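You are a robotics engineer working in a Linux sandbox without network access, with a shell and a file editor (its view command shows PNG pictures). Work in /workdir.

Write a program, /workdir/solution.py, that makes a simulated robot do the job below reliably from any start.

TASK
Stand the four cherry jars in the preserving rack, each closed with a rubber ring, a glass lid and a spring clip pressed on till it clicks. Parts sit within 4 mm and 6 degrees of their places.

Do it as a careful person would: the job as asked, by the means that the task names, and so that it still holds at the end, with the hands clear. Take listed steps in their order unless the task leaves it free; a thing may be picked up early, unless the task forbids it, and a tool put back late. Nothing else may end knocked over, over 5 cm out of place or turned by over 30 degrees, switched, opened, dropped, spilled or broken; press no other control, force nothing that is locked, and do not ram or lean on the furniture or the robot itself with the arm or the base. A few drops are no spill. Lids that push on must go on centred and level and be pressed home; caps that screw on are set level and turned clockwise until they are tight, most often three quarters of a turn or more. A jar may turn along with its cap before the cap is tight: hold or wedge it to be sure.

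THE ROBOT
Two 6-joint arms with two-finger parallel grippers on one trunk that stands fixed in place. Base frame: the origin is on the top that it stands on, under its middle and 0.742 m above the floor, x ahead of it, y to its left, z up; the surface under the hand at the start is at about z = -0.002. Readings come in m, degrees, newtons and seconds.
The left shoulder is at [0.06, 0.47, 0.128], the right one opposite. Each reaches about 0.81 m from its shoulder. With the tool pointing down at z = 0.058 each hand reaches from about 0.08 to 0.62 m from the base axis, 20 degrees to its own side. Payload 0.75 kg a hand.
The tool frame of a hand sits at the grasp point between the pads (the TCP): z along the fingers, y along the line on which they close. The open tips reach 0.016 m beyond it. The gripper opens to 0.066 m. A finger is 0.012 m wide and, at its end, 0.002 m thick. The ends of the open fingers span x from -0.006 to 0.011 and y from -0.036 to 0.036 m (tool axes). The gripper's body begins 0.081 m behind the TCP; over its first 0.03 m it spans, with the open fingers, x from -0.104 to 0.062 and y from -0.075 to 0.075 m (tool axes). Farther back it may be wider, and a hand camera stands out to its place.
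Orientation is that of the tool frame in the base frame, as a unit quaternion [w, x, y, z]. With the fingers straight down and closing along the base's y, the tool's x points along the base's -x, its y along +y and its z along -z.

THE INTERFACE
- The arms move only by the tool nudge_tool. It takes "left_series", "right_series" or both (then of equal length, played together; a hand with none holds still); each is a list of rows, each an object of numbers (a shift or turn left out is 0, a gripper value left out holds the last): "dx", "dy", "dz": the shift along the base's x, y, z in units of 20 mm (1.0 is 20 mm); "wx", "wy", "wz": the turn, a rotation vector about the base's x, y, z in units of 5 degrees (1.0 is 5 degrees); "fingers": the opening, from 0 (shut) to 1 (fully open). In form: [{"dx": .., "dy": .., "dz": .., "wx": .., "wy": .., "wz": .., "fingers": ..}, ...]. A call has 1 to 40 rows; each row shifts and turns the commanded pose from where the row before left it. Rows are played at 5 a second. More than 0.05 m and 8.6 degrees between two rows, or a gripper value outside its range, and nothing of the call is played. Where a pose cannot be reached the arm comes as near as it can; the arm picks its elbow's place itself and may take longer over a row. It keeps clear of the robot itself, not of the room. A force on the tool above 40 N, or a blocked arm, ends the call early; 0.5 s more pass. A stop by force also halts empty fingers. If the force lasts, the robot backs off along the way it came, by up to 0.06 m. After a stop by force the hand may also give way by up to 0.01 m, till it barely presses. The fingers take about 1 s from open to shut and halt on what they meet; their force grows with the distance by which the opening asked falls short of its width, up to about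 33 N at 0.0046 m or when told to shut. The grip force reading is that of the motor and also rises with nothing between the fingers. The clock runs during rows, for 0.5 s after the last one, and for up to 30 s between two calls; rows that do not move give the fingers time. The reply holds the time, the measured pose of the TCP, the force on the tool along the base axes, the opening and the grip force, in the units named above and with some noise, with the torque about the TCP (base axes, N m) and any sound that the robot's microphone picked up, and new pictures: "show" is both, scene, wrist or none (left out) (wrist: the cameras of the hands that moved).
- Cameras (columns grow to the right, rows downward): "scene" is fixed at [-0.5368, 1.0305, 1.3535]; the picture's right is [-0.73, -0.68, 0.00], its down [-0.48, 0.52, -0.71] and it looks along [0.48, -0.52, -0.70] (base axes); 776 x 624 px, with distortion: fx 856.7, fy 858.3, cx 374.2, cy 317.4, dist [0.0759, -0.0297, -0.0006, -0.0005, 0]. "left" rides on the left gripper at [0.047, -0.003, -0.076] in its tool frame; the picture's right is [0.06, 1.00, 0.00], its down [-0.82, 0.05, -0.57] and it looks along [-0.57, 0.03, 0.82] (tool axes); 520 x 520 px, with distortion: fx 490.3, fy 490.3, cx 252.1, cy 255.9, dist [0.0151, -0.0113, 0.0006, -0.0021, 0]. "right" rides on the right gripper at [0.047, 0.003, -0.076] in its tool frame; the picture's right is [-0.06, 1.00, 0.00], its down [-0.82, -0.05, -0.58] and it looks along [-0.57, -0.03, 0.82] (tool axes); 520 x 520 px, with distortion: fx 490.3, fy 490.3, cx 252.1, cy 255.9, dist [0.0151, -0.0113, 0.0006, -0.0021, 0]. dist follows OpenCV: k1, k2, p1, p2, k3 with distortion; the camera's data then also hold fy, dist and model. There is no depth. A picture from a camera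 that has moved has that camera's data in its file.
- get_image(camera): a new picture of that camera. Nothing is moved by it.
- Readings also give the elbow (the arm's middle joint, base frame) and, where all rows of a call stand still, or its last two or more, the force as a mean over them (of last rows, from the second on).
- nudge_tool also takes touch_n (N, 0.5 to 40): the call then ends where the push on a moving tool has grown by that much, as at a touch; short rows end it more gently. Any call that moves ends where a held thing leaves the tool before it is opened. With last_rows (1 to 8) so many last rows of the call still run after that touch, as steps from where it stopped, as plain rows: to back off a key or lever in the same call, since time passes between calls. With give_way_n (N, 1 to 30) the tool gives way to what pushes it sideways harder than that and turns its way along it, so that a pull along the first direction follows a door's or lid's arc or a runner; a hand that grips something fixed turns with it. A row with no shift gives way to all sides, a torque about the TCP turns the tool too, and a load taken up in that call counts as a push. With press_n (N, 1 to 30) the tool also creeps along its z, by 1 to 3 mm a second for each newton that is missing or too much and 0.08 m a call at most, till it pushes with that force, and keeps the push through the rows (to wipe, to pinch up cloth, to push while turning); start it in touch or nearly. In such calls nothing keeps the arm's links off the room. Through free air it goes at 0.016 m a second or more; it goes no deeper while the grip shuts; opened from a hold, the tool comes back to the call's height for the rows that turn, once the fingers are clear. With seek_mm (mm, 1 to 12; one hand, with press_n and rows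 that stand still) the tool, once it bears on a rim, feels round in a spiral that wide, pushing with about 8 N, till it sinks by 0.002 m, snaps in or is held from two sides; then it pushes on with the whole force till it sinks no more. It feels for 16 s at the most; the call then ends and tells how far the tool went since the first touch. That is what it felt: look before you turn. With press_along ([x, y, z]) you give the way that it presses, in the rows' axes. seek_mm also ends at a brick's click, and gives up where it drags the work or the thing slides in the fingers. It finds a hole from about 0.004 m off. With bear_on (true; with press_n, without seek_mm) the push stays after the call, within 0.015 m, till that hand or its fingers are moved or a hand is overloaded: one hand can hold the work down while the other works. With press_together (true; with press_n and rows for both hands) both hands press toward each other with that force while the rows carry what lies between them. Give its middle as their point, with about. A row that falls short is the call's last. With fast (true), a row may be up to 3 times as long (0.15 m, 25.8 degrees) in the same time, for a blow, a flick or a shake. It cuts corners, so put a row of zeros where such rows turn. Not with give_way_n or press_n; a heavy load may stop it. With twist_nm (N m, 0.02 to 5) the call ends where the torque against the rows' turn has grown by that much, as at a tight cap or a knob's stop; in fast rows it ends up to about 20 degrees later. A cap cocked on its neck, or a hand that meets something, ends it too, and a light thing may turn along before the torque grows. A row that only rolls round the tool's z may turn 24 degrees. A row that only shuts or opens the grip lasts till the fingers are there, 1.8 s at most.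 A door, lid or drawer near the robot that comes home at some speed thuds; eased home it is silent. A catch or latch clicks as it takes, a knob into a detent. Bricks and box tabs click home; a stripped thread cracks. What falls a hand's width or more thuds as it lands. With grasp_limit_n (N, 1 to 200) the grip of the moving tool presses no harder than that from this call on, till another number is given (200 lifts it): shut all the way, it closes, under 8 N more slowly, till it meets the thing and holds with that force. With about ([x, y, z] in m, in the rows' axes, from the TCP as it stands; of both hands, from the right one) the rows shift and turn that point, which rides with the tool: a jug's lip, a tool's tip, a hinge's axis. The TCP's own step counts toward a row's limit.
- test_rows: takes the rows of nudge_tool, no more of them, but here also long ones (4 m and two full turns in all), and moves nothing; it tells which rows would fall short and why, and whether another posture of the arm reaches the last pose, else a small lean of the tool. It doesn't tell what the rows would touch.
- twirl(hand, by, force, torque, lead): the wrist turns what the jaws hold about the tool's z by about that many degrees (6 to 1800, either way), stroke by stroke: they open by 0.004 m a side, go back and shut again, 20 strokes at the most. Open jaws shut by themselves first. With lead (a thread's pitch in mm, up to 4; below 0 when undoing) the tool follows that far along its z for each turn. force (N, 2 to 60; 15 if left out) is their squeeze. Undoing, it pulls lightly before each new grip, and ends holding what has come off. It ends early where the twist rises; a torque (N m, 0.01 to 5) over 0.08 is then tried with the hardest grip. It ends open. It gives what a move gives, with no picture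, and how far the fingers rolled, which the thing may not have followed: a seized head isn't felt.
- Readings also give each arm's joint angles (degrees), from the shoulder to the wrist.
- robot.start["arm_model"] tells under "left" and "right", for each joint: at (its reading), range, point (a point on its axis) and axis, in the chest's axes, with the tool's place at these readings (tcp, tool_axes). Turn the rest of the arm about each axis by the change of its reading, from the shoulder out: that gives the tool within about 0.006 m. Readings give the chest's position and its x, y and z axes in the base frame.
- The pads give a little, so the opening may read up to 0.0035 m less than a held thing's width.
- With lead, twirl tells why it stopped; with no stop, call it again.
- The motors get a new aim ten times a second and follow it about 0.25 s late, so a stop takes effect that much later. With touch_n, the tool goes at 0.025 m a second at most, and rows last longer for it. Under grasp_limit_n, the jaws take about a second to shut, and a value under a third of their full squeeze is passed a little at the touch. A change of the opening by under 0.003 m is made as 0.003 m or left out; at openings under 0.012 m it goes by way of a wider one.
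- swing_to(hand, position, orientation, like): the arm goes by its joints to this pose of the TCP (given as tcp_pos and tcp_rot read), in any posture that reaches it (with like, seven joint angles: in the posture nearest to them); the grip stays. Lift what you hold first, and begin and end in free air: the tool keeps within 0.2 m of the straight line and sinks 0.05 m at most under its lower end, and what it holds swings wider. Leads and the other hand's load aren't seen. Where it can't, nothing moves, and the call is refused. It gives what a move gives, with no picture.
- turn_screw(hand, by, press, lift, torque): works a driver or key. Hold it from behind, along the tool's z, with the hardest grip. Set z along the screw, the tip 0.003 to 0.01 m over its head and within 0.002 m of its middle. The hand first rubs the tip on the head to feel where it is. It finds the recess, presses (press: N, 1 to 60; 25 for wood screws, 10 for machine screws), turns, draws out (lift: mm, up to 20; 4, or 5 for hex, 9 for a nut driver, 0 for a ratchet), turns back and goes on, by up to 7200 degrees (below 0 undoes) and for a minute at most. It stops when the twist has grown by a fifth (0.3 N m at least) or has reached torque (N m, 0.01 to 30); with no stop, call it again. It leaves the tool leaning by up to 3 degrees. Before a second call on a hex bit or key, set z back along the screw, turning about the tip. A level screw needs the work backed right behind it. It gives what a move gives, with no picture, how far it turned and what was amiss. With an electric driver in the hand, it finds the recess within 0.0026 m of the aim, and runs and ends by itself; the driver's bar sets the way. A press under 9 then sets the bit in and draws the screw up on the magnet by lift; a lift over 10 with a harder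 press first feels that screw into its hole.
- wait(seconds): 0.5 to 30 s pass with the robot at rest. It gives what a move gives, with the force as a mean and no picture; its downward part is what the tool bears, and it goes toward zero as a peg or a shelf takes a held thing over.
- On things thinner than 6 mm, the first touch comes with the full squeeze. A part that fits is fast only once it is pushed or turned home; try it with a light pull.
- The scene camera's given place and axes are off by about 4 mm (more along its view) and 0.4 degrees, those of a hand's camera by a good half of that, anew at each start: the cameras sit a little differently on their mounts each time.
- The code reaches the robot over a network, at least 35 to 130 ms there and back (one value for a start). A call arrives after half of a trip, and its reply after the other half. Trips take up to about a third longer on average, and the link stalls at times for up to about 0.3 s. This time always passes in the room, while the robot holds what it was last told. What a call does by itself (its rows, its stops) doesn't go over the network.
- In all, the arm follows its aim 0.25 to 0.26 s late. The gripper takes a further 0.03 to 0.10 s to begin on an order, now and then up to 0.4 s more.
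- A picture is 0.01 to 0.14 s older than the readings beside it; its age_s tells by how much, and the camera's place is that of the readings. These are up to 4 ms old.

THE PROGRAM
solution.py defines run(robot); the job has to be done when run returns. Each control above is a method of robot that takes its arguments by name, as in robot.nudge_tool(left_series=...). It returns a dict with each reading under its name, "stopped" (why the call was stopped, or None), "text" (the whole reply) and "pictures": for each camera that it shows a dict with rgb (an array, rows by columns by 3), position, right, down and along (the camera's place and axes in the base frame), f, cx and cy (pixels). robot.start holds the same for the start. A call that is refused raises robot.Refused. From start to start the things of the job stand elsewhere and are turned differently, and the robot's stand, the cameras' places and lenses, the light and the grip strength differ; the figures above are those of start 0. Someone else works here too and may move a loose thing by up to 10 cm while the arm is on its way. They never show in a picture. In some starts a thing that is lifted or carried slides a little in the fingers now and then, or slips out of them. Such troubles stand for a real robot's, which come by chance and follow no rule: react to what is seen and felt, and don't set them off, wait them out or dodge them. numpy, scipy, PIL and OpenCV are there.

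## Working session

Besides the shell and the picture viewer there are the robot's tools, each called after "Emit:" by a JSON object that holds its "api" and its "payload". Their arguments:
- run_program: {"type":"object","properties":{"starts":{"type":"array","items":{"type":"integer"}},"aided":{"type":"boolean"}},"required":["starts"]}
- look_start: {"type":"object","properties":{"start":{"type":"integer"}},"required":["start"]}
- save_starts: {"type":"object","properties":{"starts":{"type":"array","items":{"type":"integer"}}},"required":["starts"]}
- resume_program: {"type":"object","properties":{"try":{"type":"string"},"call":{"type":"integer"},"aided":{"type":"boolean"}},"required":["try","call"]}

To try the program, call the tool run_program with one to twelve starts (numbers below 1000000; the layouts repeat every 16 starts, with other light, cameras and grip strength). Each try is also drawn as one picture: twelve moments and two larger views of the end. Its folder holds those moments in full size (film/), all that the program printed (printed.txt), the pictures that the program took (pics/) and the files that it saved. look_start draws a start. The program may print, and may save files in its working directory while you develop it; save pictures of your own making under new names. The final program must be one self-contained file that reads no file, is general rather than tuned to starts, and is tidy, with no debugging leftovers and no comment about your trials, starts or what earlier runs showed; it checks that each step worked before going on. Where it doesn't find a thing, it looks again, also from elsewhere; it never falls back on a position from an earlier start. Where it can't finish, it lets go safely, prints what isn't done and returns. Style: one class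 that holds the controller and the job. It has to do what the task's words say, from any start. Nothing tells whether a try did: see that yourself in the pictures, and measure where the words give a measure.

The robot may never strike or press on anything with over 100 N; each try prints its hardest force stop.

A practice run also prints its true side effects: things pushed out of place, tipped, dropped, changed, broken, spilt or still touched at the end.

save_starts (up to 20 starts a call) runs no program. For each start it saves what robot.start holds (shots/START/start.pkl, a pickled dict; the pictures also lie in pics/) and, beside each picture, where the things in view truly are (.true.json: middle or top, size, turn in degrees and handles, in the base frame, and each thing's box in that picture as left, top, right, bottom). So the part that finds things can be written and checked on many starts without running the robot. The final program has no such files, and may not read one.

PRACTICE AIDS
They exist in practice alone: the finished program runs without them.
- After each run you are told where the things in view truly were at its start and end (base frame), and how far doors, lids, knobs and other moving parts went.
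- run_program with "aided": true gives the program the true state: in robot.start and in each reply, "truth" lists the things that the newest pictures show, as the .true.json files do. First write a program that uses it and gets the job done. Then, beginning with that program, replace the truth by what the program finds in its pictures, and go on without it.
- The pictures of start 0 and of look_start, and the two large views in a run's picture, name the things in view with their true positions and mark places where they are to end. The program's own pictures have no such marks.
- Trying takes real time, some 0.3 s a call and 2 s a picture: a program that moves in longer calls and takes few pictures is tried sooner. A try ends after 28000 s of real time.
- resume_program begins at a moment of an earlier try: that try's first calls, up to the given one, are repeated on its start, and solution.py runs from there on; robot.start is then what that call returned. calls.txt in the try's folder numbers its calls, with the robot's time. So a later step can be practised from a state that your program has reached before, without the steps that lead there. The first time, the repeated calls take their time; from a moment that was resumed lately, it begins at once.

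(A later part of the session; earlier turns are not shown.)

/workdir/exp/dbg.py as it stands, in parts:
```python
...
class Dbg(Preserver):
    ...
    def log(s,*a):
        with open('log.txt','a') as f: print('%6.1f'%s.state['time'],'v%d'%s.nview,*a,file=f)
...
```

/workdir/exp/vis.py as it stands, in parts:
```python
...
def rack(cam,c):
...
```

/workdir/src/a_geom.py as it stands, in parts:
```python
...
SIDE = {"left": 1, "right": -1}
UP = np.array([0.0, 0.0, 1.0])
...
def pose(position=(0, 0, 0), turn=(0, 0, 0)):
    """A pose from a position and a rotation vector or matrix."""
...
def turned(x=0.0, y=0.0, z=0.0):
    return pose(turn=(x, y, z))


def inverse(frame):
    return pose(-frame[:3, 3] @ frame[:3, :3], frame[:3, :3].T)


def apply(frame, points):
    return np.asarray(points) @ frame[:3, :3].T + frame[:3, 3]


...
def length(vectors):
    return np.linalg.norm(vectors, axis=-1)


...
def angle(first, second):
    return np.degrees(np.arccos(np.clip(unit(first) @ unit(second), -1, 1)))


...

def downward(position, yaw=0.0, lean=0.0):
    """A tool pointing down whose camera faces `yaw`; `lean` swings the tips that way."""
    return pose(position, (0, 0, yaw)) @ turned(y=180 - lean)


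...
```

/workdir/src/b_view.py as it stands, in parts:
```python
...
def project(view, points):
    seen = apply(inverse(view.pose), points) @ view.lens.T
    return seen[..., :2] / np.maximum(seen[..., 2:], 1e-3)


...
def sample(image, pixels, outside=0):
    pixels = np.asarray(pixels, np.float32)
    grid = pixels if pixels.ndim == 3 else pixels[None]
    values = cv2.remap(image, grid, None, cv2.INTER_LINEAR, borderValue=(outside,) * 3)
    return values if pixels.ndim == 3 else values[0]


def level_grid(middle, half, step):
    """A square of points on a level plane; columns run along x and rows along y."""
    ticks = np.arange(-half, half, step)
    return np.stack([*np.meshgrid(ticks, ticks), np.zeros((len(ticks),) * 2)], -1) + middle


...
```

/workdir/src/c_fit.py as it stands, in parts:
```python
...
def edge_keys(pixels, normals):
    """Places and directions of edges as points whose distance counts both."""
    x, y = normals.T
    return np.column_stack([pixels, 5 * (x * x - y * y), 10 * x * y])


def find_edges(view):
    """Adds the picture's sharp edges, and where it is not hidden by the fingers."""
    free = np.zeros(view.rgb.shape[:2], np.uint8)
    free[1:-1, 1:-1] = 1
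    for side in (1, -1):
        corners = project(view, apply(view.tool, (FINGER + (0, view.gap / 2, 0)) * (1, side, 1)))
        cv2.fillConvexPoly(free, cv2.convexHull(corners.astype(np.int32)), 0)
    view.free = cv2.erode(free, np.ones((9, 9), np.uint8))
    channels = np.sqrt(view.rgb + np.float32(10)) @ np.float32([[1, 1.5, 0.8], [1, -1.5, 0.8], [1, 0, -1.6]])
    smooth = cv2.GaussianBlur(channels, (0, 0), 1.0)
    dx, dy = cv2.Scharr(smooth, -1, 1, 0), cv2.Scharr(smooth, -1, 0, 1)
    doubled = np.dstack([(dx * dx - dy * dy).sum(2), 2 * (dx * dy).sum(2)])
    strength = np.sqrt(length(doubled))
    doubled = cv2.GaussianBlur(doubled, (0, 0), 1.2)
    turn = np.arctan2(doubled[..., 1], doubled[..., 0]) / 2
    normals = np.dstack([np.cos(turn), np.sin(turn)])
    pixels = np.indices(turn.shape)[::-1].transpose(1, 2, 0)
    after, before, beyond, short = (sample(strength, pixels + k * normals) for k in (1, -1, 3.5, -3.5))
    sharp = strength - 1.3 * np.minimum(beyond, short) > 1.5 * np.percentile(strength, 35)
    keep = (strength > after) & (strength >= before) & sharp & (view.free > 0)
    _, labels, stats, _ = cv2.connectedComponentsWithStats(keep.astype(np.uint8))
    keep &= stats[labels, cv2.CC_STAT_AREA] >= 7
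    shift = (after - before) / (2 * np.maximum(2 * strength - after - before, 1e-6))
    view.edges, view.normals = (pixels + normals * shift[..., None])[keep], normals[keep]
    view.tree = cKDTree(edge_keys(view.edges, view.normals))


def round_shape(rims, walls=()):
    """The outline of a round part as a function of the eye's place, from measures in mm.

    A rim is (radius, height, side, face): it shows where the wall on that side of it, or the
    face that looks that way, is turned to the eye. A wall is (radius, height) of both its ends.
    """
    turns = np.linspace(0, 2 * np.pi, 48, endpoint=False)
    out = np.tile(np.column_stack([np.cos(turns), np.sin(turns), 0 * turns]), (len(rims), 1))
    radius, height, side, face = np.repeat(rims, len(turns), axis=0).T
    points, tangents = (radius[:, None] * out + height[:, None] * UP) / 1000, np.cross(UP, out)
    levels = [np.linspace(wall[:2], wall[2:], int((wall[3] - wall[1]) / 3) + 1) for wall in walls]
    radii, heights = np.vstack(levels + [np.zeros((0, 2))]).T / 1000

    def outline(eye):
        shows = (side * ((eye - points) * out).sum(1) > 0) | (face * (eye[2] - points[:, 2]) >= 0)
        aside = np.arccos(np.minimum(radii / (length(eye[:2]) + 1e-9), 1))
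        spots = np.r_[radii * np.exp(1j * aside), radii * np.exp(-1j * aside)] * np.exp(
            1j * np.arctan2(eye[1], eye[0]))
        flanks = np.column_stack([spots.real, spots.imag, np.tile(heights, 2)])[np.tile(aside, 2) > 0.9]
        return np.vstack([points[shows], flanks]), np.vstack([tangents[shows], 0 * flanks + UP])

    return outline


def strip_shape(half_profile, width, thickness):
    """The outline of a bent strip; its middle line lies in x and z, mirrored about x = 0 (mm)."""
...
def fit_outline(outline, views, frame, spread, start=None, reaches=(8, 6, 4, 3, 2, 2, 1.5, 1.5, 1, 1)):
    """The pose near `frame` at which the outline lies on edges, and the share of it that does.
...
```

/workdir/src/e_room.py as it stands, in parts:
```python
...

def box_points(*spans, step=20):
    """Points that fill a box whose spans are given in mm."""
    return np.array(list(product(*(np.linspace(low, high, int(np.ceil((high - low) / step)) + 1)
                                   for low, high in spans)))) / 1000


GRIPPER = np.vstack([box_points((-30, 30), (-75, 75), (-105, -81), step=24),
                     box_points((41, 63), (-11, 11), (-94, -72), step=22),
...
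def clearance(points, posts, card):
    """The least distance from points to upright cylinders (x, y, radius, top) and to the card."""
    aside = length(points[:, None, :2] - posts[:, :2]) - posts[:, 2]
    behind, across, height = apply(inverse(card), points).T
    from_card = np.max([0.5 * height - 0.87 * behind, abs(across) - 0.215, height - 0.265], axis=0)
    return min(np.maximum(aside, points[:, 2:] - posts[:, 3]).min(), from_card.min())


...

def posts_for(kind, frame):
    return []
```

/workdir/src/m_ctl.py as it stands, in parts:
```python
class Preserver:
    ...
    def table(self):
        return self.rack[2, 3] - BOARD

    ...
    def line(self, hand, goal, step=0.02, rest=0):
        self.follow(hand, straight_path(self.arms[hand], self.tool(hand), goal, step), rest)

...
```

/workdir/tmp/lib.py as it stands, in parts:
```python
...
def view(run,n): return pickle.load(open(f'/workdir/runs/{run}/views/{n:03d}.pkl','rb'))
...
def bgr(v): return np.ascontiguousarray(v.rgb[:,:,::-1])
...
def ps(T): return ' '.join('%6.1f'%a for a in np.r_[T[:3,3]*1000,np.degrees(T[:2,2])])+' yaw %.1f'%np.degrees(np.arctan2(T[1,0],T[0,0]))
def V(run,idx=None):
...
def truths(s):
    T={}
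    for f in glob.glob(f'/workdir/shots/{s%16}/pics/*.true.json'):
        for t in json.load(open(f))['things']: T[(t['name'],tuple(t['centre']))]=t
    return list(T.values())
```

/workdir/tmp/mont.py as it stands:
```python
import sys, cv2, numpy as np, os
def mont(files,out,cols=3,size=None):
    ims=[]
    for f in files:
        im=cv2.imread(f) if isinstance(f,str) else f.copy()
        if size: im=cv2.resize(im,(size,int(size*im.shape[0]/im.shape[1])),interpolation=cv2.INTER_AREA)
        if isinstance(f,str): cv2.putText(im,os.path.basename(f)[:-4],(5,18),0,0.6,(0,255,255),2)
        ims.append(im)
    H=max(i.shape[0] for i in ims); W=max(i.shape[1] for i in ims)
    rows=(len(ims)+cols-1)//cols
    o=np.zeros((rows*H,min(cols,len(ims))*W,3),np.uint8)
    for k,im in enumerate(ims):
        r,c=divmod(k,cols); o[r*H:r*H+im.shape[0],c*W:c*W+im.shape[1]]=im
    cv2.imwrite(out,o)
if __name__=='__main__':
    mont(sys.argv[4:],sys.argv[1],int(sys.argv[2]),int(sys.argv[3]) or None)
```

View /workdir/tmp/m.png

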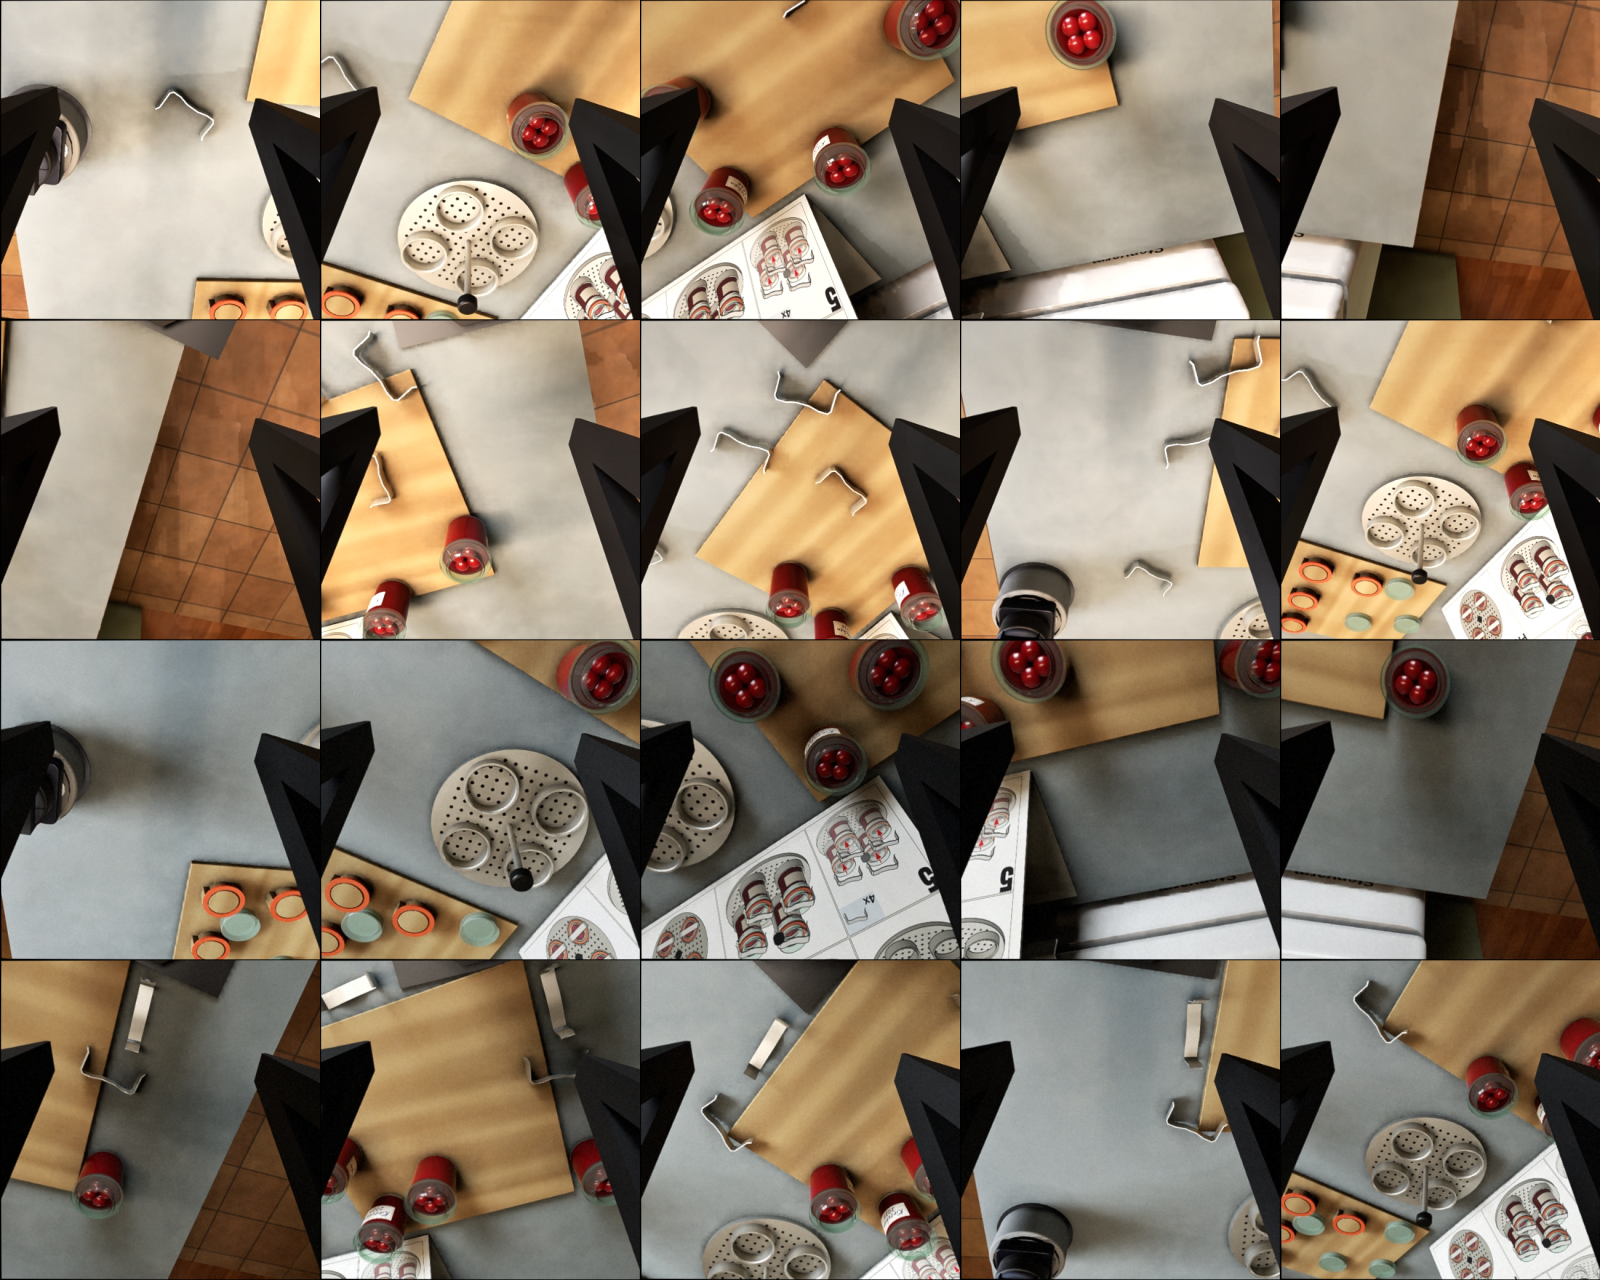

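```bash
cd /workdir; python3 - <<'E'
import re
p='src/c_fit.py'; s=open(p).read()
s=s.replace('''def round_shape(rims, walls=()):''','''def round_shape(middle, rims, walls=()):''')
s=s.replace('''face that looks that way, is turned to the eye. A wall is (radius, height) of both its ends.
''','''face that looks that way, is turned to the eye. A wall is (radius, height) of both its ends.
    The part's origin lies at the height `middle`.
''')
s=s.replace('''    points, tangents = (radius[:, None] * out + height[:, None] * UP) / 1000, np.cross(UP, out)''','''    points, tangents = (radius[:, None] * out + (height[:, None] - middle) * UP) / 1000, np.cross(UP, out)''')
s=s.replace('''np.vstack(levels + [np.zeros((0, 2))]).T / 1000''','''(np.vstack(levels + [np.zeros((0, 2))]) - (0, middle)).T / 1000''')
s+='''def card_outline(eye):
    """The foot and the sides of the leaning instruction card."""
    across, slope, share = np.array([0, 1, 0]), np.array([0.5, 0, 0.866]), np.linspace(0, 1, 30)[:, None]
    points = [(share - 0.5) * 0.42 * across] + [share * 0.16 * slope + side * across for side in (0.21, -0.21)]
    return np.vstack(points), np.repeat([across, slope, slope], len(share), axis=0)


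DIRECTIONS = 12
RED, ORANGE, GREEN, FREE = range(DIRECTIONS, DIRECTIONS + 4)


def direction(normals):
    return np.arctan2(normals[:, 1], normals[:, 0]) / np.pi * DIRECTIONS


def evidence(view):
    """Half-size maps of how near an edge of each direction lies, of the tints and of the free part."""
    if not hasattr(view, "maps"):
        free = view.free[::2, ::2]
        blank = np.ones((DIRECTIONS, *free.shape), np.uint8)
        column, row = (view.edges.T / 2 + 0.5).astype(int)
        for rounding in (np.floor, np.ceil):
            blank[rounding(direction(view.normals)).astype(int) % DIRECTIONS, row, column] = 0
        slack = np.clip(0.8 / view.pose[2, 3], 2.2, 5)
        near = np.exp(-(np.array([cv2.distanceTransform(plane, cv2.DIST_L2, 3) for plane in blank]) / slack) ** 2)
        near -= 0.8 * cv2.blur(near.mean(0), (7, 7))
        red, green, blue = np.log(cv2.blur(view.rgb, (3, 3))[::2, ::2] + 6.0).transpose(2, 0, 1)
        tints = [(red - green > 0.6) & (green - blue < 0.3 * (red - green)),
                 (red - green > 0.5) & (green - blue > 0.15) & (red > 4.5),
                 green - 0.6 * red - 0.4 * blue > 0.06]
        view.maps = np.float32([*near, *tints, free]) * free
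    return view.maps


def tally(kind, view, frame, shifts):
    """For each shift of a pose: edge evidence, outline points in view, tinted points, those in view."""
    maps = evidence(view)
    points, tangents = kind.outline(apply(inverse(frame), view.pose[:3, 3]))
    points = apply(frame, np.vstack([points, kind.tinted])) - view.pose[:3, 3]
    count = len(tangents)
    normals = np.cross(points[:count], tangents @ frame[:3, :3].T) @ view.pose[:3, :2]
    planes = np.r_[direction(normals).round() % DIRECTIONS, [kind.tint] * len(kind.tinted)].astype(int)
    lens = view.lens @ view.pose[:3, :3].T
    seen = np.float32(lens @ points.T)[:, :, None] + np.float32(lens @ shifts.T)[:, None]
    column, row = (seen[:2] / np.maximum(2 * seen[2], 1e-3) + 0.5).astype(np.int32)
    cells = row.clip(0, maps.shape[1] - 1) * maps.shape[2] + column.clip(0, maps.shape[2] - 1)
    found, free = maps.take(cells + planes[:, None] * maps[0].size), maps[FREE].take(cells)
    return np.array([found[:count].sum(0), free[:count].sum(0), found[count:].sum(0), free[count:].sum(0)])


def in_sight(views, frame, radius=0.02):
    """The views that show most of a place from near enough."""
    points = frame[:3, 3] + radius * np.vstack([np.eye(3), -np.eye(3)])
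    return [view for view in views if length((view.pose - frame)[:3, 3]) < 0.56
            and sample(view.free, project(view, points)).sum() >= 4]


def likeness(kind, views, frame, shifts=np.zeros((1, 3))):
    """How well edges and tint suit a part at each shift of a pose."""
    edges, count, tinted, patches = sum(tally(kind, view, frame, shifts) for view in views)
    return edges / (count + 25) * np.minimum(0.3 + 1.4 * (tinted + 0.01) / (patches + 0.01), 1)


def candidates(kind, views, places):
    """Rough poses of a kind of part within 4 cm of places on the table, likeliest first."""
    shifts, found = level_grid((0, 0, 0), 0.04, 0.004).reshape(-1, 3) + (0.002, 0.002, 0), []
    for place in places:
        seeing = in_sight(views, pose(place + 0.015 * UP))
        for stance in kind.stances if seeing else ():
            scores = likeness(kind, seeing, pose(place) @ stance, shifts)
            for _ in range(2):
                best = scores.argmax()
                found.append((scores[best], pose(place + shifts[best]) @ stance))
                scores[length(shifts - shifts[best]) < 0.03] = 0
    return sorted(found, key=lambda entry: -entry[0])


'''
open(p,'w').write(s)
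p='src/e_room.py'; s=open(p).read()
a=s.index('def box_points'); b=s.index('GRIPPER =')
open('src/a_geom.py','a').write('')
g=open('src/a_geom.py').read().replace('def downward(',s[a:b]+'def downward('); open('src/a_geom.py','w').write(g)
s=s[:a]+s[b:]; s=s[:s.index('def posts_for')]; open(p,'w').write(s)
E
cat > src/f_parts.py <<'E'
# ---------------------------------------------------------------- the parts

def circle(radius, height, count=12):
    return np.array([apply(turned(z=360 * k / count), (radius, 0, height)) for k in range(count)]) / 1000


def stances(height, roll, span=0):
    """Poses in which a part rests with its middle `height` mm up, turned through `span` degrees."""
    return [pose((0, 0, height / 1000), (0, 0, yaw)) @ turned(x=roll) for yaw in range(0, max(span, 1), 12)]


JAR = Record(
    name="jar", tint=RED, tinted=np.vstack([circle(12, -15, 6), circle(12, 0, 6)]),
    outline=round_shape(36.5, [(29, 64, 1, 1), (29, 58, 1, -1), (26.4, 52, 0, 0), (26.4, 58, 1, -1),
                               (25.4, 4.4, 1, -1), (18.5, 73, 0, 1)], [(25.4, 6, 26.4, 50)]),
    hull=np.vstack([circle(26, -36.5), circle(26, -5), circle(29, 27), circle(20, 36.5)]),
    stances=stances(36.5, 0) + stances(27, 86, 360))
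RING = Record(
    name="ring", tint=ORANGE, tinted=circle(25.3, 1.2),
    outline=round_shape(1.2, [(28.5, 2.4, 1, 1), (22, 2.4, -1, 1), (28.5, 0, 1, -1), (22, 0, -1, -1)]),
    hull=np.vstack([circle(28.5, -1.2), circle(28.5, 1.2)]),
    stances=stances(1.2, 0) + stances(21, 0))
LID = Record(
    name="lid", tint=GREEN, tinted=circle(14, 5),
    outline=round_shape(6, [(29, 10.8, 1, 1), (28, 12, 1, 1), (29, 0, 1, -1), (22.3, 1, -1, -1),
                            (22.3, 6.6, -1, -1)], [(29, 1, 29, 10)]),
    hull=np.vstack([circle(29, -6), circle(29, 6)]),
    stances=stances(6, 0))
CLIP = Record(
    name="clip", tint=FREE, tinted=np.zeros((1, 3)),
    outline=strip_shape([(7, 10.7), (17.4, 13.3), (28.1, 13.3), (30.8, 9.8), (30.7, -8.7), (33.2, -13.6)], 14.2, 1.4),
    hull=box_points((-33, 33), (-7, 7), (-14, 14), step=28),
    stances=stances(7, 90, 360) + stances(14, 0, 180) + stances(14, 180, 180))
CARD = Record(tint=FREE, tinted=np.zeros((1, 3)), outline=card_outline,
              stances=[turned(z=yaw) for yaw in np.arange(-18, 19, 1.5)])


def posts_for(kind, frame):
    return []


def find_parts(kind, views, places, most):
    """Poses and scores of up to `most` parts of a kind near these places, best first."""
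    tried, found = [], []
    for _, frame in candidates(kind, views, places):
        if len(tried) < 8 * most and sum(length((frame - other)[:2, 3]) < 0.04 for other in tried) < 4:
            tried.append(frame)
    for frame in tried:
        seeing = in_sight(views, frame)
        if seeing:
            frame, share = fit_outline(kind.outline, seeing, frame, (15, 15, 6, 8, 8, 15))
            found.append((share * likeness(kind, seeing, frame)[0], frame, share))
    kept = []
    for entry in sorted(found, key=lambda entry: -entry[0]):
        if all(length((entry[1] - other[1])[:2, 3]) > 0.035 for other in kept):
            kept.append(entry)
    return kept


E
cd tmp; cat > s1.py <<'E'
from lib import *
for st in map(int,sys.argv[1:]):
    v=V(f'010_start{st}'); rack=v[0].rack0; tr=truths(st); z=rack[2,3]-0.004
    t=time.time(); c=candidates(CARD,v[:20],[rack[:3,3]+(x,y,-0.008) for x in (0.14,0.22) for y in (-0.08,0,0.08)]); f=fit_outline(card_outline,v[:20],c[0][1],(10,10,10,3,3,3)); print(st,'card',round(c[0][0],2),ps(c[0][1]),'fit',ps(f[0]),round(f[1],2),'rack',rack[:2,3],round(time.time()-t,1))
    for kind,h in ((JAR,'left'),(RING,'right'),(LID,'right'),(CLIP,'left')):
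        t=time.time(); vs=[x for x in v[20:] if x.hand==h]
        r=find_parts(kind,vs,[np.array((x,SIDE[h]*y,z)) for x in np.arange(0.02,0.66,0.08) for y in np.arange(0.02,0.66,0.08)],4); o=''
        for sc,T,sh in r[:6]:
            d=min((length(T[:3,3]-k['centre']),k['tilt']) for k in tr if k['name'].endswith(kind.name))
            o+=' [%.2f '%(sc)+('ok %.0f/%.0f]'%(angle(T[:3,2],UP),d[1]) if d[0]<0.012 else '%.0f,%.0f/%.0f]'%(*T[:2,3]*1000,angle(T[:3,2],UP)))
        print('  ',kind.name,o,round(time.time()-t,1))
E
export OMP_NUM_THREADS=1 OPENBLAS_NUM_THREADS=1; python3 s1.py 0 3 4 5 > o1 & python3 s1.py 6 10 12 14 > o2; wait; cat o1 o2
```

```text
0 card 0.69  512.2  101.9   -1.0    0.0    0.0 yaw 6.0 fit  510.7  102.2   -0.4    0.8    0.3 yaw 5.7 0.45 rack [0.3782 0.0599] 0.9
   jar  [0.34 ok 0/0] [0.34 ok 0/0] [0.17 ok 1/0] [0.16 ok 0/0] [0.01 558,143/86] 3.8
   ring  [0.57 ok 2/0] [0.56 ok 3/0] [0.52 ok 2/0] [0.50 ok 1/0] [0.10 402,-277/4] [0.09 441,-104/10] 0.6
   lid  [0.44 ok 1/0] [0.43 ok 0/0] [0.40 ok 1/0] [0.31 ok 0/0] [0.12 261,-137/5] [0.10 356,-128/5] 0.4
   clip  [0.38 ok 180/180] [0.37 ok 179/180] [0.32 ok 89/90] [0.24 275,507/87] [0.19 194,253/178] [0.17 587,174/179] 4.7
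3 card 0.64  538.5  -13.4   -1.1    0.0    0.0 yaw 7.5 fit  539.2  -14.2   -0.1   -0.3    0.0 yaw 7.3 0.4 rack [ 0.3925 -0.0434] 0.8
   jar  [0.36 ok 0/0] [0.25 ok 0/0] [0.22 ok 0/0] [0.19 ok 1/0] [0.03 481,94/83] [0.03 514,237/85] 3.6
   ring  [0.60 ok 3/0] [0.58 ok 2/0] [0.55 ok 1/0] [0.53 ok 2/0] [0.12 443,-357/2] [0.10 451,-206/8] 0.6
   lid  [0.42 ok 2/0] [0.41 ok 0/0] [0.38 ok 9/10] [0.34 ok 1/0] [0.12 298,-236/3] [0.10 335,-430/4] 0.4
   clip  [0.38 622,171/171] [0.35 ok 82/82] [0.34 303,566/174] [0.31 296,293/93] [0.25 382,576/5] [0.24 ok 90/90] 4.6
4 card 0.7  543.0   25.7   -3.0    0.0    0.0 yaw -6.0 fit  538.5   27.4    0.8    2.7    0.1 yaw -6.0 0.47 rack [0.365  0.0317] 0.8
   jar  [0.24 ok 1/0] [0.23 ok 0/0] [0.14 ok 3/14] [0.10 ok 1/0] [0.03 524,210/85] [0.02 587,72/87] 3.7
   ring  [0.60 ok 2/0] [0.58 ok 2/0] [0.58 ok 3/0] [0.56 ok 1/0] [0.13 303,-285/2] [0.12 293,-196/2] 0.6
   lid  [0.45 ok 1/0] [0.41 ok 0/0] [0.19 ok 4/0] [0.13 ok 2/0] [0.12 239,-234/4] [0.11 233,-332/6] 0.4
   clip  [0.32 568,439/77] [0.31 ok 95/90] [0.29 619,202/177] [0.27 ok 91/90] [0.26 ok 95/90] [0.23 582,219/178] 4.7
5 card 0.69  496.1  -26.0   -1.5    0.0    0.0 yaw -3.0 fit  495.8  -25.2   -0.5   -0.2    0.2 yaw -3.0 0.42 rack [ 0.3301 -0.016 ] 0.8
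   jar  [0.32 ok 0/0] [0.19 ok 1/0] [0.18 ok 1/0] [0.15 ok 0/0] [0.02 546,23/87] [0.01 346,386/86] 3.8
   ring  [0.60 ok 5/0] [0.59 ok 2/0] [0.59 ok 3/0] [0.56 ok 2/0] [0.14 291,-290/2] [0.09 419,-301/2] 0.6
   lid  [0.44 ok 2/0] [0.39 ok 1/0] [0.39 ok 1/0] [0.31 ok 0/0] [0.13 232,-290/5] [0.13 236,-193/3] 0.4
   clip  [0.42 ok 179/180] [0.39 617,146/173] [0.35 580,158/173] [0.33 614,574/175] [0.29 ok 88/90] [0.28 ok 97/90] 4.8
6 card 0.65  485.1   64.7   -7.1    0.0    0.0 yaw 0.0 fit  483.3   65.5   -4.4   -0.4    0.8 yaw -0.7 0.39 rack [0.3071 0.0707] 0.8
   jar  [0.38 ok 0/0] [0.30 ok 0/0] [0.22 ok 1/0] [0.15 ok 1/0] [0.02 533,109/86] [0.02 539,182/85] 4.1
   ring  [0.58 ok 3/0] [0.56 ok 3/0] [0.54 ok 2/0] [0.48 ok 2/0] [0.14 315,-186/2] [0.13 428,-323/2] 0.6
   lid  [0.46 ok 2/0] [0.43 ok 2/0] [0.32 ok 0/0] [0.18 ok 4/0] [0.12 227,-207/4] [0.10 225,-305/4] 0.4
   clip  [0.34 294,366/88] [0.29 ok 95/90] [0.25 244,434/92] [0.23 ok 89/90] [0.18 549,267/178] [0.17 623,266/178] 4.9
10 card 0.67  528.3    1.2   -5.9    0.0    0.0 yaw 0.0 fit  528.2    4.0   -5.8    0.9    1.0 yaw -0.8 0.38 rack [ 0.4023 -0.0048] 0.8
   jar  [0.30 ok 0/0] [0.30 ok 0/0] [0.15 ok 1/0] [0.12 ok 86/86] [0.02 582,32/86] [0.01 580,95/89] 3.7
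   ring  [0.63 ok 3/0] [0.60 ok 2/0] [0.58 ok 2/0] [0.56 ok 1/0] [0.14 349,-284/2] [0.13 315,-398/1] 0.6
   lid  [0.47 ok 1/0] [0.45 ok 0/0] [0.43 ok 2/0] [0.35 ok 0/0] [0.14 212,-366/7] [0.12 222,-170/5] 0.4
   clip  [0.38 618,601/173] [0.34 618,185/6] [0.29 581,193/5] [0.28 547,602/172] [0.26 ok 89/90] [0.26 ok 91/90] 4.8
12 card 0.63  515.6   18.5   -1.3    0.0    0.0 yaw -1.5 fit  514.3   21.5    0.7    1.1    0.9 yaw -2.4 0.38 rack [0.3376 0.0405] 0.8
   jar  [0.28 ok 0/0] [0.16 ok 1/0] [0.15 ok 0/0] [0.13 ok 85/86] [0.02 394,180/85] [0.02 423,274/88] 3.9
   ring  [0.62 ok 2/0] [0.60 249,-348/3] [0.59 ok 2/0] [0.56 ok 2/0] [0.11 435,-322/3] [0.11 357,-212/2] 0.6
   lid  [0.45 ok 0/0] [0.44 ok 1/0] [0.43 253,-249/4] [0.41 ok 0/0] [0.40 251,-347/8] [0.38 ok 7/8] 0.4
   clip  [0.42 620,211/176] [0.38 ok 93/90] [0.36 567,220/176] [0.30 ok 95/111] [0.25 ok 89/90] [0.24 ok 87/90] 5.0
14 card 0.63  510.5   94.7   -6.7    0.0    0.0 yaw 3.0 fit  509.6   95.6   -6.0   -0.1    0.1 yaw 3.2 0.31 rack [0.3685 0.0927] 0.7
   jar  [0.20 ok 1/0] [0.13 ok 1/0] [0.11 ok 6/13] [0.09 ok 81/86] [0.02 298,539/87] [0.02 548,157/87] 4.2
   ring  [0.61 ok 3/0] [0.57 ok 2/0] [0.54 ok 2/0] [0.51 ok 2/0] [0.13 321,-250/1] [0.10 438,-87/1] 0.5
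   lid  [0.46 ok 1/0] [0.39 ok 1/0] [0.36 ok 0/0] [0.32 ok 10/11] [0.12 356,-92/5] [0.09 259,-192/4] 0.4
   clip  [0.36 ok 2/0] [0.32 ok 94/90] [0.25 ok 96/90] [0.24 484,442/84] [0.18 595,173/179] [0.14 547,183/178] 5.0
```

```bash
cd /workdir/tmp; cat > s2.py <<'E'
from lib import *
def col(vs,pts):
    o=[]
    for v in vs:
        p=project(v,pts); f=sample(v.free,p)>0; c=np.log(sample(cv2.blur(v.rgb,(3,3)),p)[f]+6.); o+=list(np.c_[c[:,0]-c[:,1],c[:,1]-c[:,2]])
    if len(o)<2: return '      -       '
    q=np.percentile(o,(15,85),axis=0)*100; return '%3.0f..%3.0f,%3.0f..%3.0f'%(*q[:,0],*q[:,1])
print('   lid | table(right) | peg | ring | jar | table(left) | plate')
for st in (0,3,4,5,6,10,12,14):
    v=V(f'010_start{st}',range(20,40)); rack=v[0].rack0; tr=truths(st); L,R=v[:10],v[10:]
    P=lambda n,o:np.vstack([np.array(k['centre'])+o for k in tr if k['name'].endswith(n)])
    rings=[e[1] for e in find_parts(RING,R,[np.array((*k['centre'][:2],rack[2,3]-0.004)) for k in tr if k['name'].endswith('ring')],4)[:3]]
    tb=circle(30,0)+(0.12,-0.05,-0.004)
    print(st,col(R,P('lid',circle(12,5))),'|',col(R,tb),'|',col(R,P('ring',circle(10,0))),'|',col(R,np.vstack([apply(T,RING.tinted) for T in rings])),'|',col(L,P('jar',JAR.tinted)),'|',col(L,tb),'|',col(R,apply(rack,circle(92,0))))
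E
python3 s2.py; python3 - <<'E'
from lib import *
mont([bgr(V(f'010_start{s}',[n])[0]) for s,n in ((4,32),(6,37),(12,36),(12,33),(3,33),(14,24),(10,23),(6,27))],'m.png',4,400)
E
```

```text
   lid | table(right) | peg | ring | jar | table(left) | plate
0 -10.. -8, 10.. 13 |  -2..  2,  1..  5 |  16.. 22, 33.. 39 |  74.. 91, 51.. 58 |  15..189, -6.. 12 |  -4..  0,  1..  7 |   7.. 12, 10.. 16
3  -2.. -1, 14.. 17 |   2..  5,  4..  6 |  17.. 24, 34.. 44 |  66.. 82, 51.. 57 |  26..171,  0.. 23 |   3..  4,  5..  7 |   9.. 13, 11.. 17
4  -1..  1, 15.. 20 |   6.. 10,  7.. 15 |  19.. 26, 35.. 45 |  59.. 84, 48.. 56 |  19..178, -3.. 18 |  -2..  1,  5.. 13 |  12.. 15, 14.. 20
5  -7.. -4, 11.. 16 |   0..  3,  3..  6 |  15.. 21, 32.. 41 |  59.. 78, 48.. 54 |  22..164, -4.. 14 |  -2..  0,  1..  5 |   6.. 10, 10.. 14
6  -2.. -0, 13.. 18 |   4..  7,  7.. 12 |  15.. 20, 33.. 43 |  47.. 77, 43.. 57 |  21..197, -6.. 17 |  -0..  2,  4..  8 |   8.. 12, 12.. 21
10  -5.. -4, 14.. 16 |  -0..  4,  3..  9 |  15.. 22, 35.. 42 |  65.. 85, 49.. 55 |  28..181, -4.. 20 |   3..  5,  5.. 10 |   7.. 11, 12.. 16
12 -15..-12, 11.. 14 |  -7..  1,  0.. 11 |  10.. 15, 32.. 38 |  69.. 82, 49.. 56 |  19..178, -2.. 16 |  -3..  5,  2.. 17 |   5.. 10, 14.. 19
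14 -15..-13,  9.. 11 |  -7.. -4, -2..  2 |  12.. 18, 32.. 37 |  73.. 86, 45.. 52 |   8..152, -1.. 12 |  -2..  0,  0..  4 |   3..  7,  9.. 11
```

View /workdir/tmp/m.png

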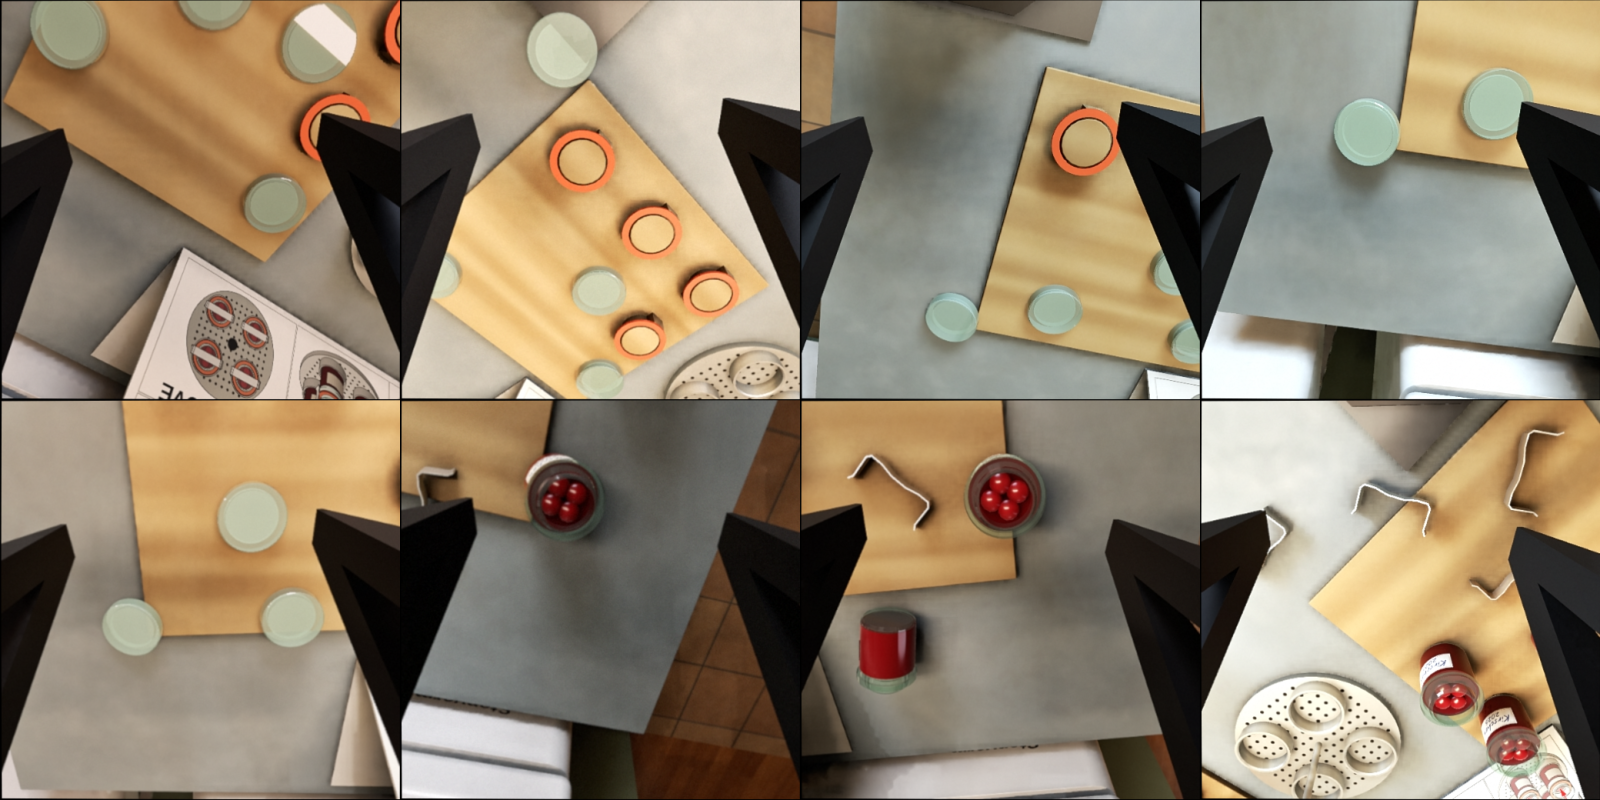

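```bash
cd /workdir; python3 - <<'E'
p='src/c_fit.py'; s=open(p).read()
s=s.replace('''                 (red - green > 0.5) & (green - blue > 0.15) & (red > 4.5),
                 green - 0.6 * red - 0.4 * blue > 0.06]''','''                 (red - green > 0.38) & (green - blue > 0.15) & (red > 4.5),
                 (2 * green - red - blue > 0.1) & (red - blue < 0.32)]''')
s=s.replace('''def evidence(view):
    """Half-size maps of how near an edge of each direction lies, of the tints and of the free part."""
    if not hasattr(view, "maps"):
''','''def evidence(view, longest):
    """Half-size maps of how near an edge of each direction lies, of the tints and of the free part.

    Straight edges that would be over `longest` metres long on the table are left out.
    """
    if longest not in view.maps:
''')
s=s.replace('''        slack = np.clip(''','''        lines = cv2.HoughLinesP(1 - blank.min(0), 1, np.pi / 360, 30, maxLineGap=2,
                                minLineLength=longest * view.lens[0, 0] / view.pose[2, 3] / 2)
        for x0, y0, x1, y1 in [] if lines is None else lines[:, 0].tolist():
            for plane in direction(np.array([[y1 - y0, x0 - x1]])).round().astype(int) + (-1, 0, 1):
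                cv2.line(blank[plane % DIRECTIONS], (x0, y0), (x1, y1), 1, 2)
        slack = np.clip(''')
s=s.replace('''        view.maps = np.float32([*near, *tints, free]) * free
    return view.maps''','''        view.maps[longest] = np.float32([*near, *tints, free]) * free
    return view.maps[longest]''').replace('maps = evidence(view)','maps = evidence(view, kind.longest)')
s=s.replace('''    view.tree = cKDTree(edge_keys(view.edges, view.normals))''','''    view.tree, view.maps = cKDTree(edge_keys(view.edges, view.normals)), {}''')
open(p,'w').write(s)
p='src/f_parts.py'; s=open(p).read()
s=s.replace('", tint=','", longest=0.085, tint=').replace('CARD = Record(tint','CARD = Record(longest=9, tint').replace('(25.4, 4.4, 1, -1), (18.5','(25.4, 4.4, 1, -1), (24.5, 0, 0, -1), (18.5')
open(p,'w').write(s)
p='tmp/s1.py'; s=open(p).read()
s=s.replace("        for sc,T,sh in r[:6]:","        r=[e for e in r if clearance(e[1][None,:3,3],np.array([[0,0,0.06,1]]),c[0][1])>0.005]\n        for sc,T,sh in r[:6 if kind is CLIP else 5]:").replace("; print(st,'card'","; print(st) if 1 else print(st,'card'").replace("(RING,'right'),","")
open(p,'w').write(s)
E
cd tmp; export OMP_NUM_THREADS=1 OPENBLAS_NUM_THREADS=1; python3 s1.py 0 3 4 5 > o1 & python3 s1.py 6 10 12 14 > o2; wait; cat o1 o2
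```

```text
0
   jar  [0.34 ok 0/0] [0.34 ok 0/0] [0.17 ok 1/0] [0.16 ok 0/0] 4.1
   lid  [0.44 ok 1/0] [0.43 ok 0/0] [0.40 ok 1/0] [0.31 ok 0/0] [0.12 261,-137/5] 0.5
   clip  [0.38 ok 180/180] [0.37 ok 179/180] [0.32 ok 89/90] [0.24 275,507/87] [0.09 135,376/89] [0.08 154,546/91] 4.8
3
   jar  [0.36 ok 0/0] [0.25 ok 0/0] [0.22 ok 0/0] [0.19 ok 1/0] [0.03 481,94/83] 4.0
   lid  [0.42 ok 2/0] [0.41 ok 0/0] [0.38 ok 9/10] [0.34 ok 1/0] [0.12 298,-236/3] 0.5
   clip  [0.35 ok 82/82] [0.31 296,293/93] [0.23 ok 90/90] [0.23 ok 95/90] [0.10 135,377/88] [0.09 512,164/177] 4.8
4
   jar  [0.24 ok 1/0] [0.23 ok 0/0] [0.14 ok 3/14] [0.10 ok 1/0] [0.03 525,209/88] 4.2
   lid  [0.46 ok 1/0] [0.44 ok 2/0] [0.42 ok 0/0] [0.41 ok 4/0] [0.12 239,-234/4] 0.5
   clip  [0.32 568,439/77] [0.31 ok 95/90] [0.27 ok 91/90] [0.26 ok 95/90] [0.10 152,393/88] [0.06 550,271/179] 4.6
5
   jar  [0.32 ok 0/0] [0.19 ok 1/0] [0.18 ok 1/0] [0.15 ok 0/0] [0.03 462,138/85] 3.8
   lid  [0.44 ok 2/0] [0.39 ok 1/0] [0.39 ok 1/0] [0.31 ok 0/0] [0.13 232,-290/5] 0.5
   clip  [0.42 ok 179/180] [0.30 ok 88/90] [0.28 ok 97/90] [0.23 414,424/90] [0.17 352,401/177] [0.12 305,406/177] 4.9
6
   jar  [0.39 ok 0/0] [0.30 ok 0/0] [0.22 ok 1/0] [0.15 ok 1/0] 4.1
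   lid  [0.46 ok 2/0] [0.42 ok 2/0] [0.32 ok 4/0] [0.32 ok 0/0] [0.12 227,-207/4] 0.6
   clip  [0.34 294,366/88] [0.29 ok 95/90] [0.25 244,434/92] [0.23 ok 89/90] [0.19 64,355/179] [0.13 140,569/90] 5.0
10
   jar  [0.30 ok 0/0] [0.30 ok 0/0] [0.15 ok 1/0] [0.14 ok 85/86] 4.3
   lid  [0.47 ok 1/0] [0.45 ok 0/0] [0.43 ok 2/0] [0.35 ok 0/0] [0.14 212,-366/7] 0.5
   clip  [0.26 ok 89/90] [0.26 ok 91/90] [0.23 426,327/91] [0.18 ok 88/90] [0.08 525,294/178] [0.08 260,417/91] 4.9
12
   jar  [0.28 ok 0/0] [0.16 ok 1/0] [0.15 ok 0/0] [0.12 ok 85/86] [0.02 394,180/85] 4.1
   lid  [0.45 ok 0/0] [0.44 ok 1/0] [0.41 ok 0/0] [0.37 ok 7/8] [0.17 382,-1/2] 0.5
   clip  [0.38 ok 93/90] [0.30 ok 95/111] [0.25 ok 89/90] [0.24 ok 87/90] [0.11 141,564/89] [0.10 302,449/178] 4.6
14
   jar  [0.20 ok 1/0] [0.13 ok 1/0] [0.11 ok 6/13] [0.09 ok 82/86] 4.1
   lid  [0.46 ok 1/0] [0.39 ok 1/0] [0.36 ok 0/0] [0.32 ok 10/11] [0.10 354,-93/5] 0.5
   clip  [0.36 ok 2/0] [0.32 ok 94/90] [0.25 ok 96/90] [0.24 483,443/86] [0.10 324,571/90] [0.10 124,357/177] 4.8
```

```bash
cd /workdir/tmp; python3 - <<'E'
from lib import *
v=V('010_start3',[23])[0]
g=v.rgb.mean(2)
for s in (1,-1):
  out=[]
  for z in (14,10,5,0,-10,-20,-30,-40):
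    xs=np.arange(-25,25,0.1); p=project(v,apply(v.tool,np.c_[xs,0*xs+s*33.1,0*xs+z]/1000)); d=(sample(g.astype(np.float32),p,255)<60)
    out.append((z,round(xs[d].min(),1) if d.any() else None))
  print([(a,float(b) if b is not None else b) for a,b in out])
E
```

```text
[(14, -2.3), (10, -3.1), (5, -3.9), (0, -4.7), (-10, -6.5), (-20, -25.0), (-30, -24.8), (-40, -24.9)]
[(14, -11.5), (10, -9.7), (5, -6.1), (0, -4.0), (-10, -5.2), (-20, -25.0), (-30, -25.0), (-40, -25.0)]
```

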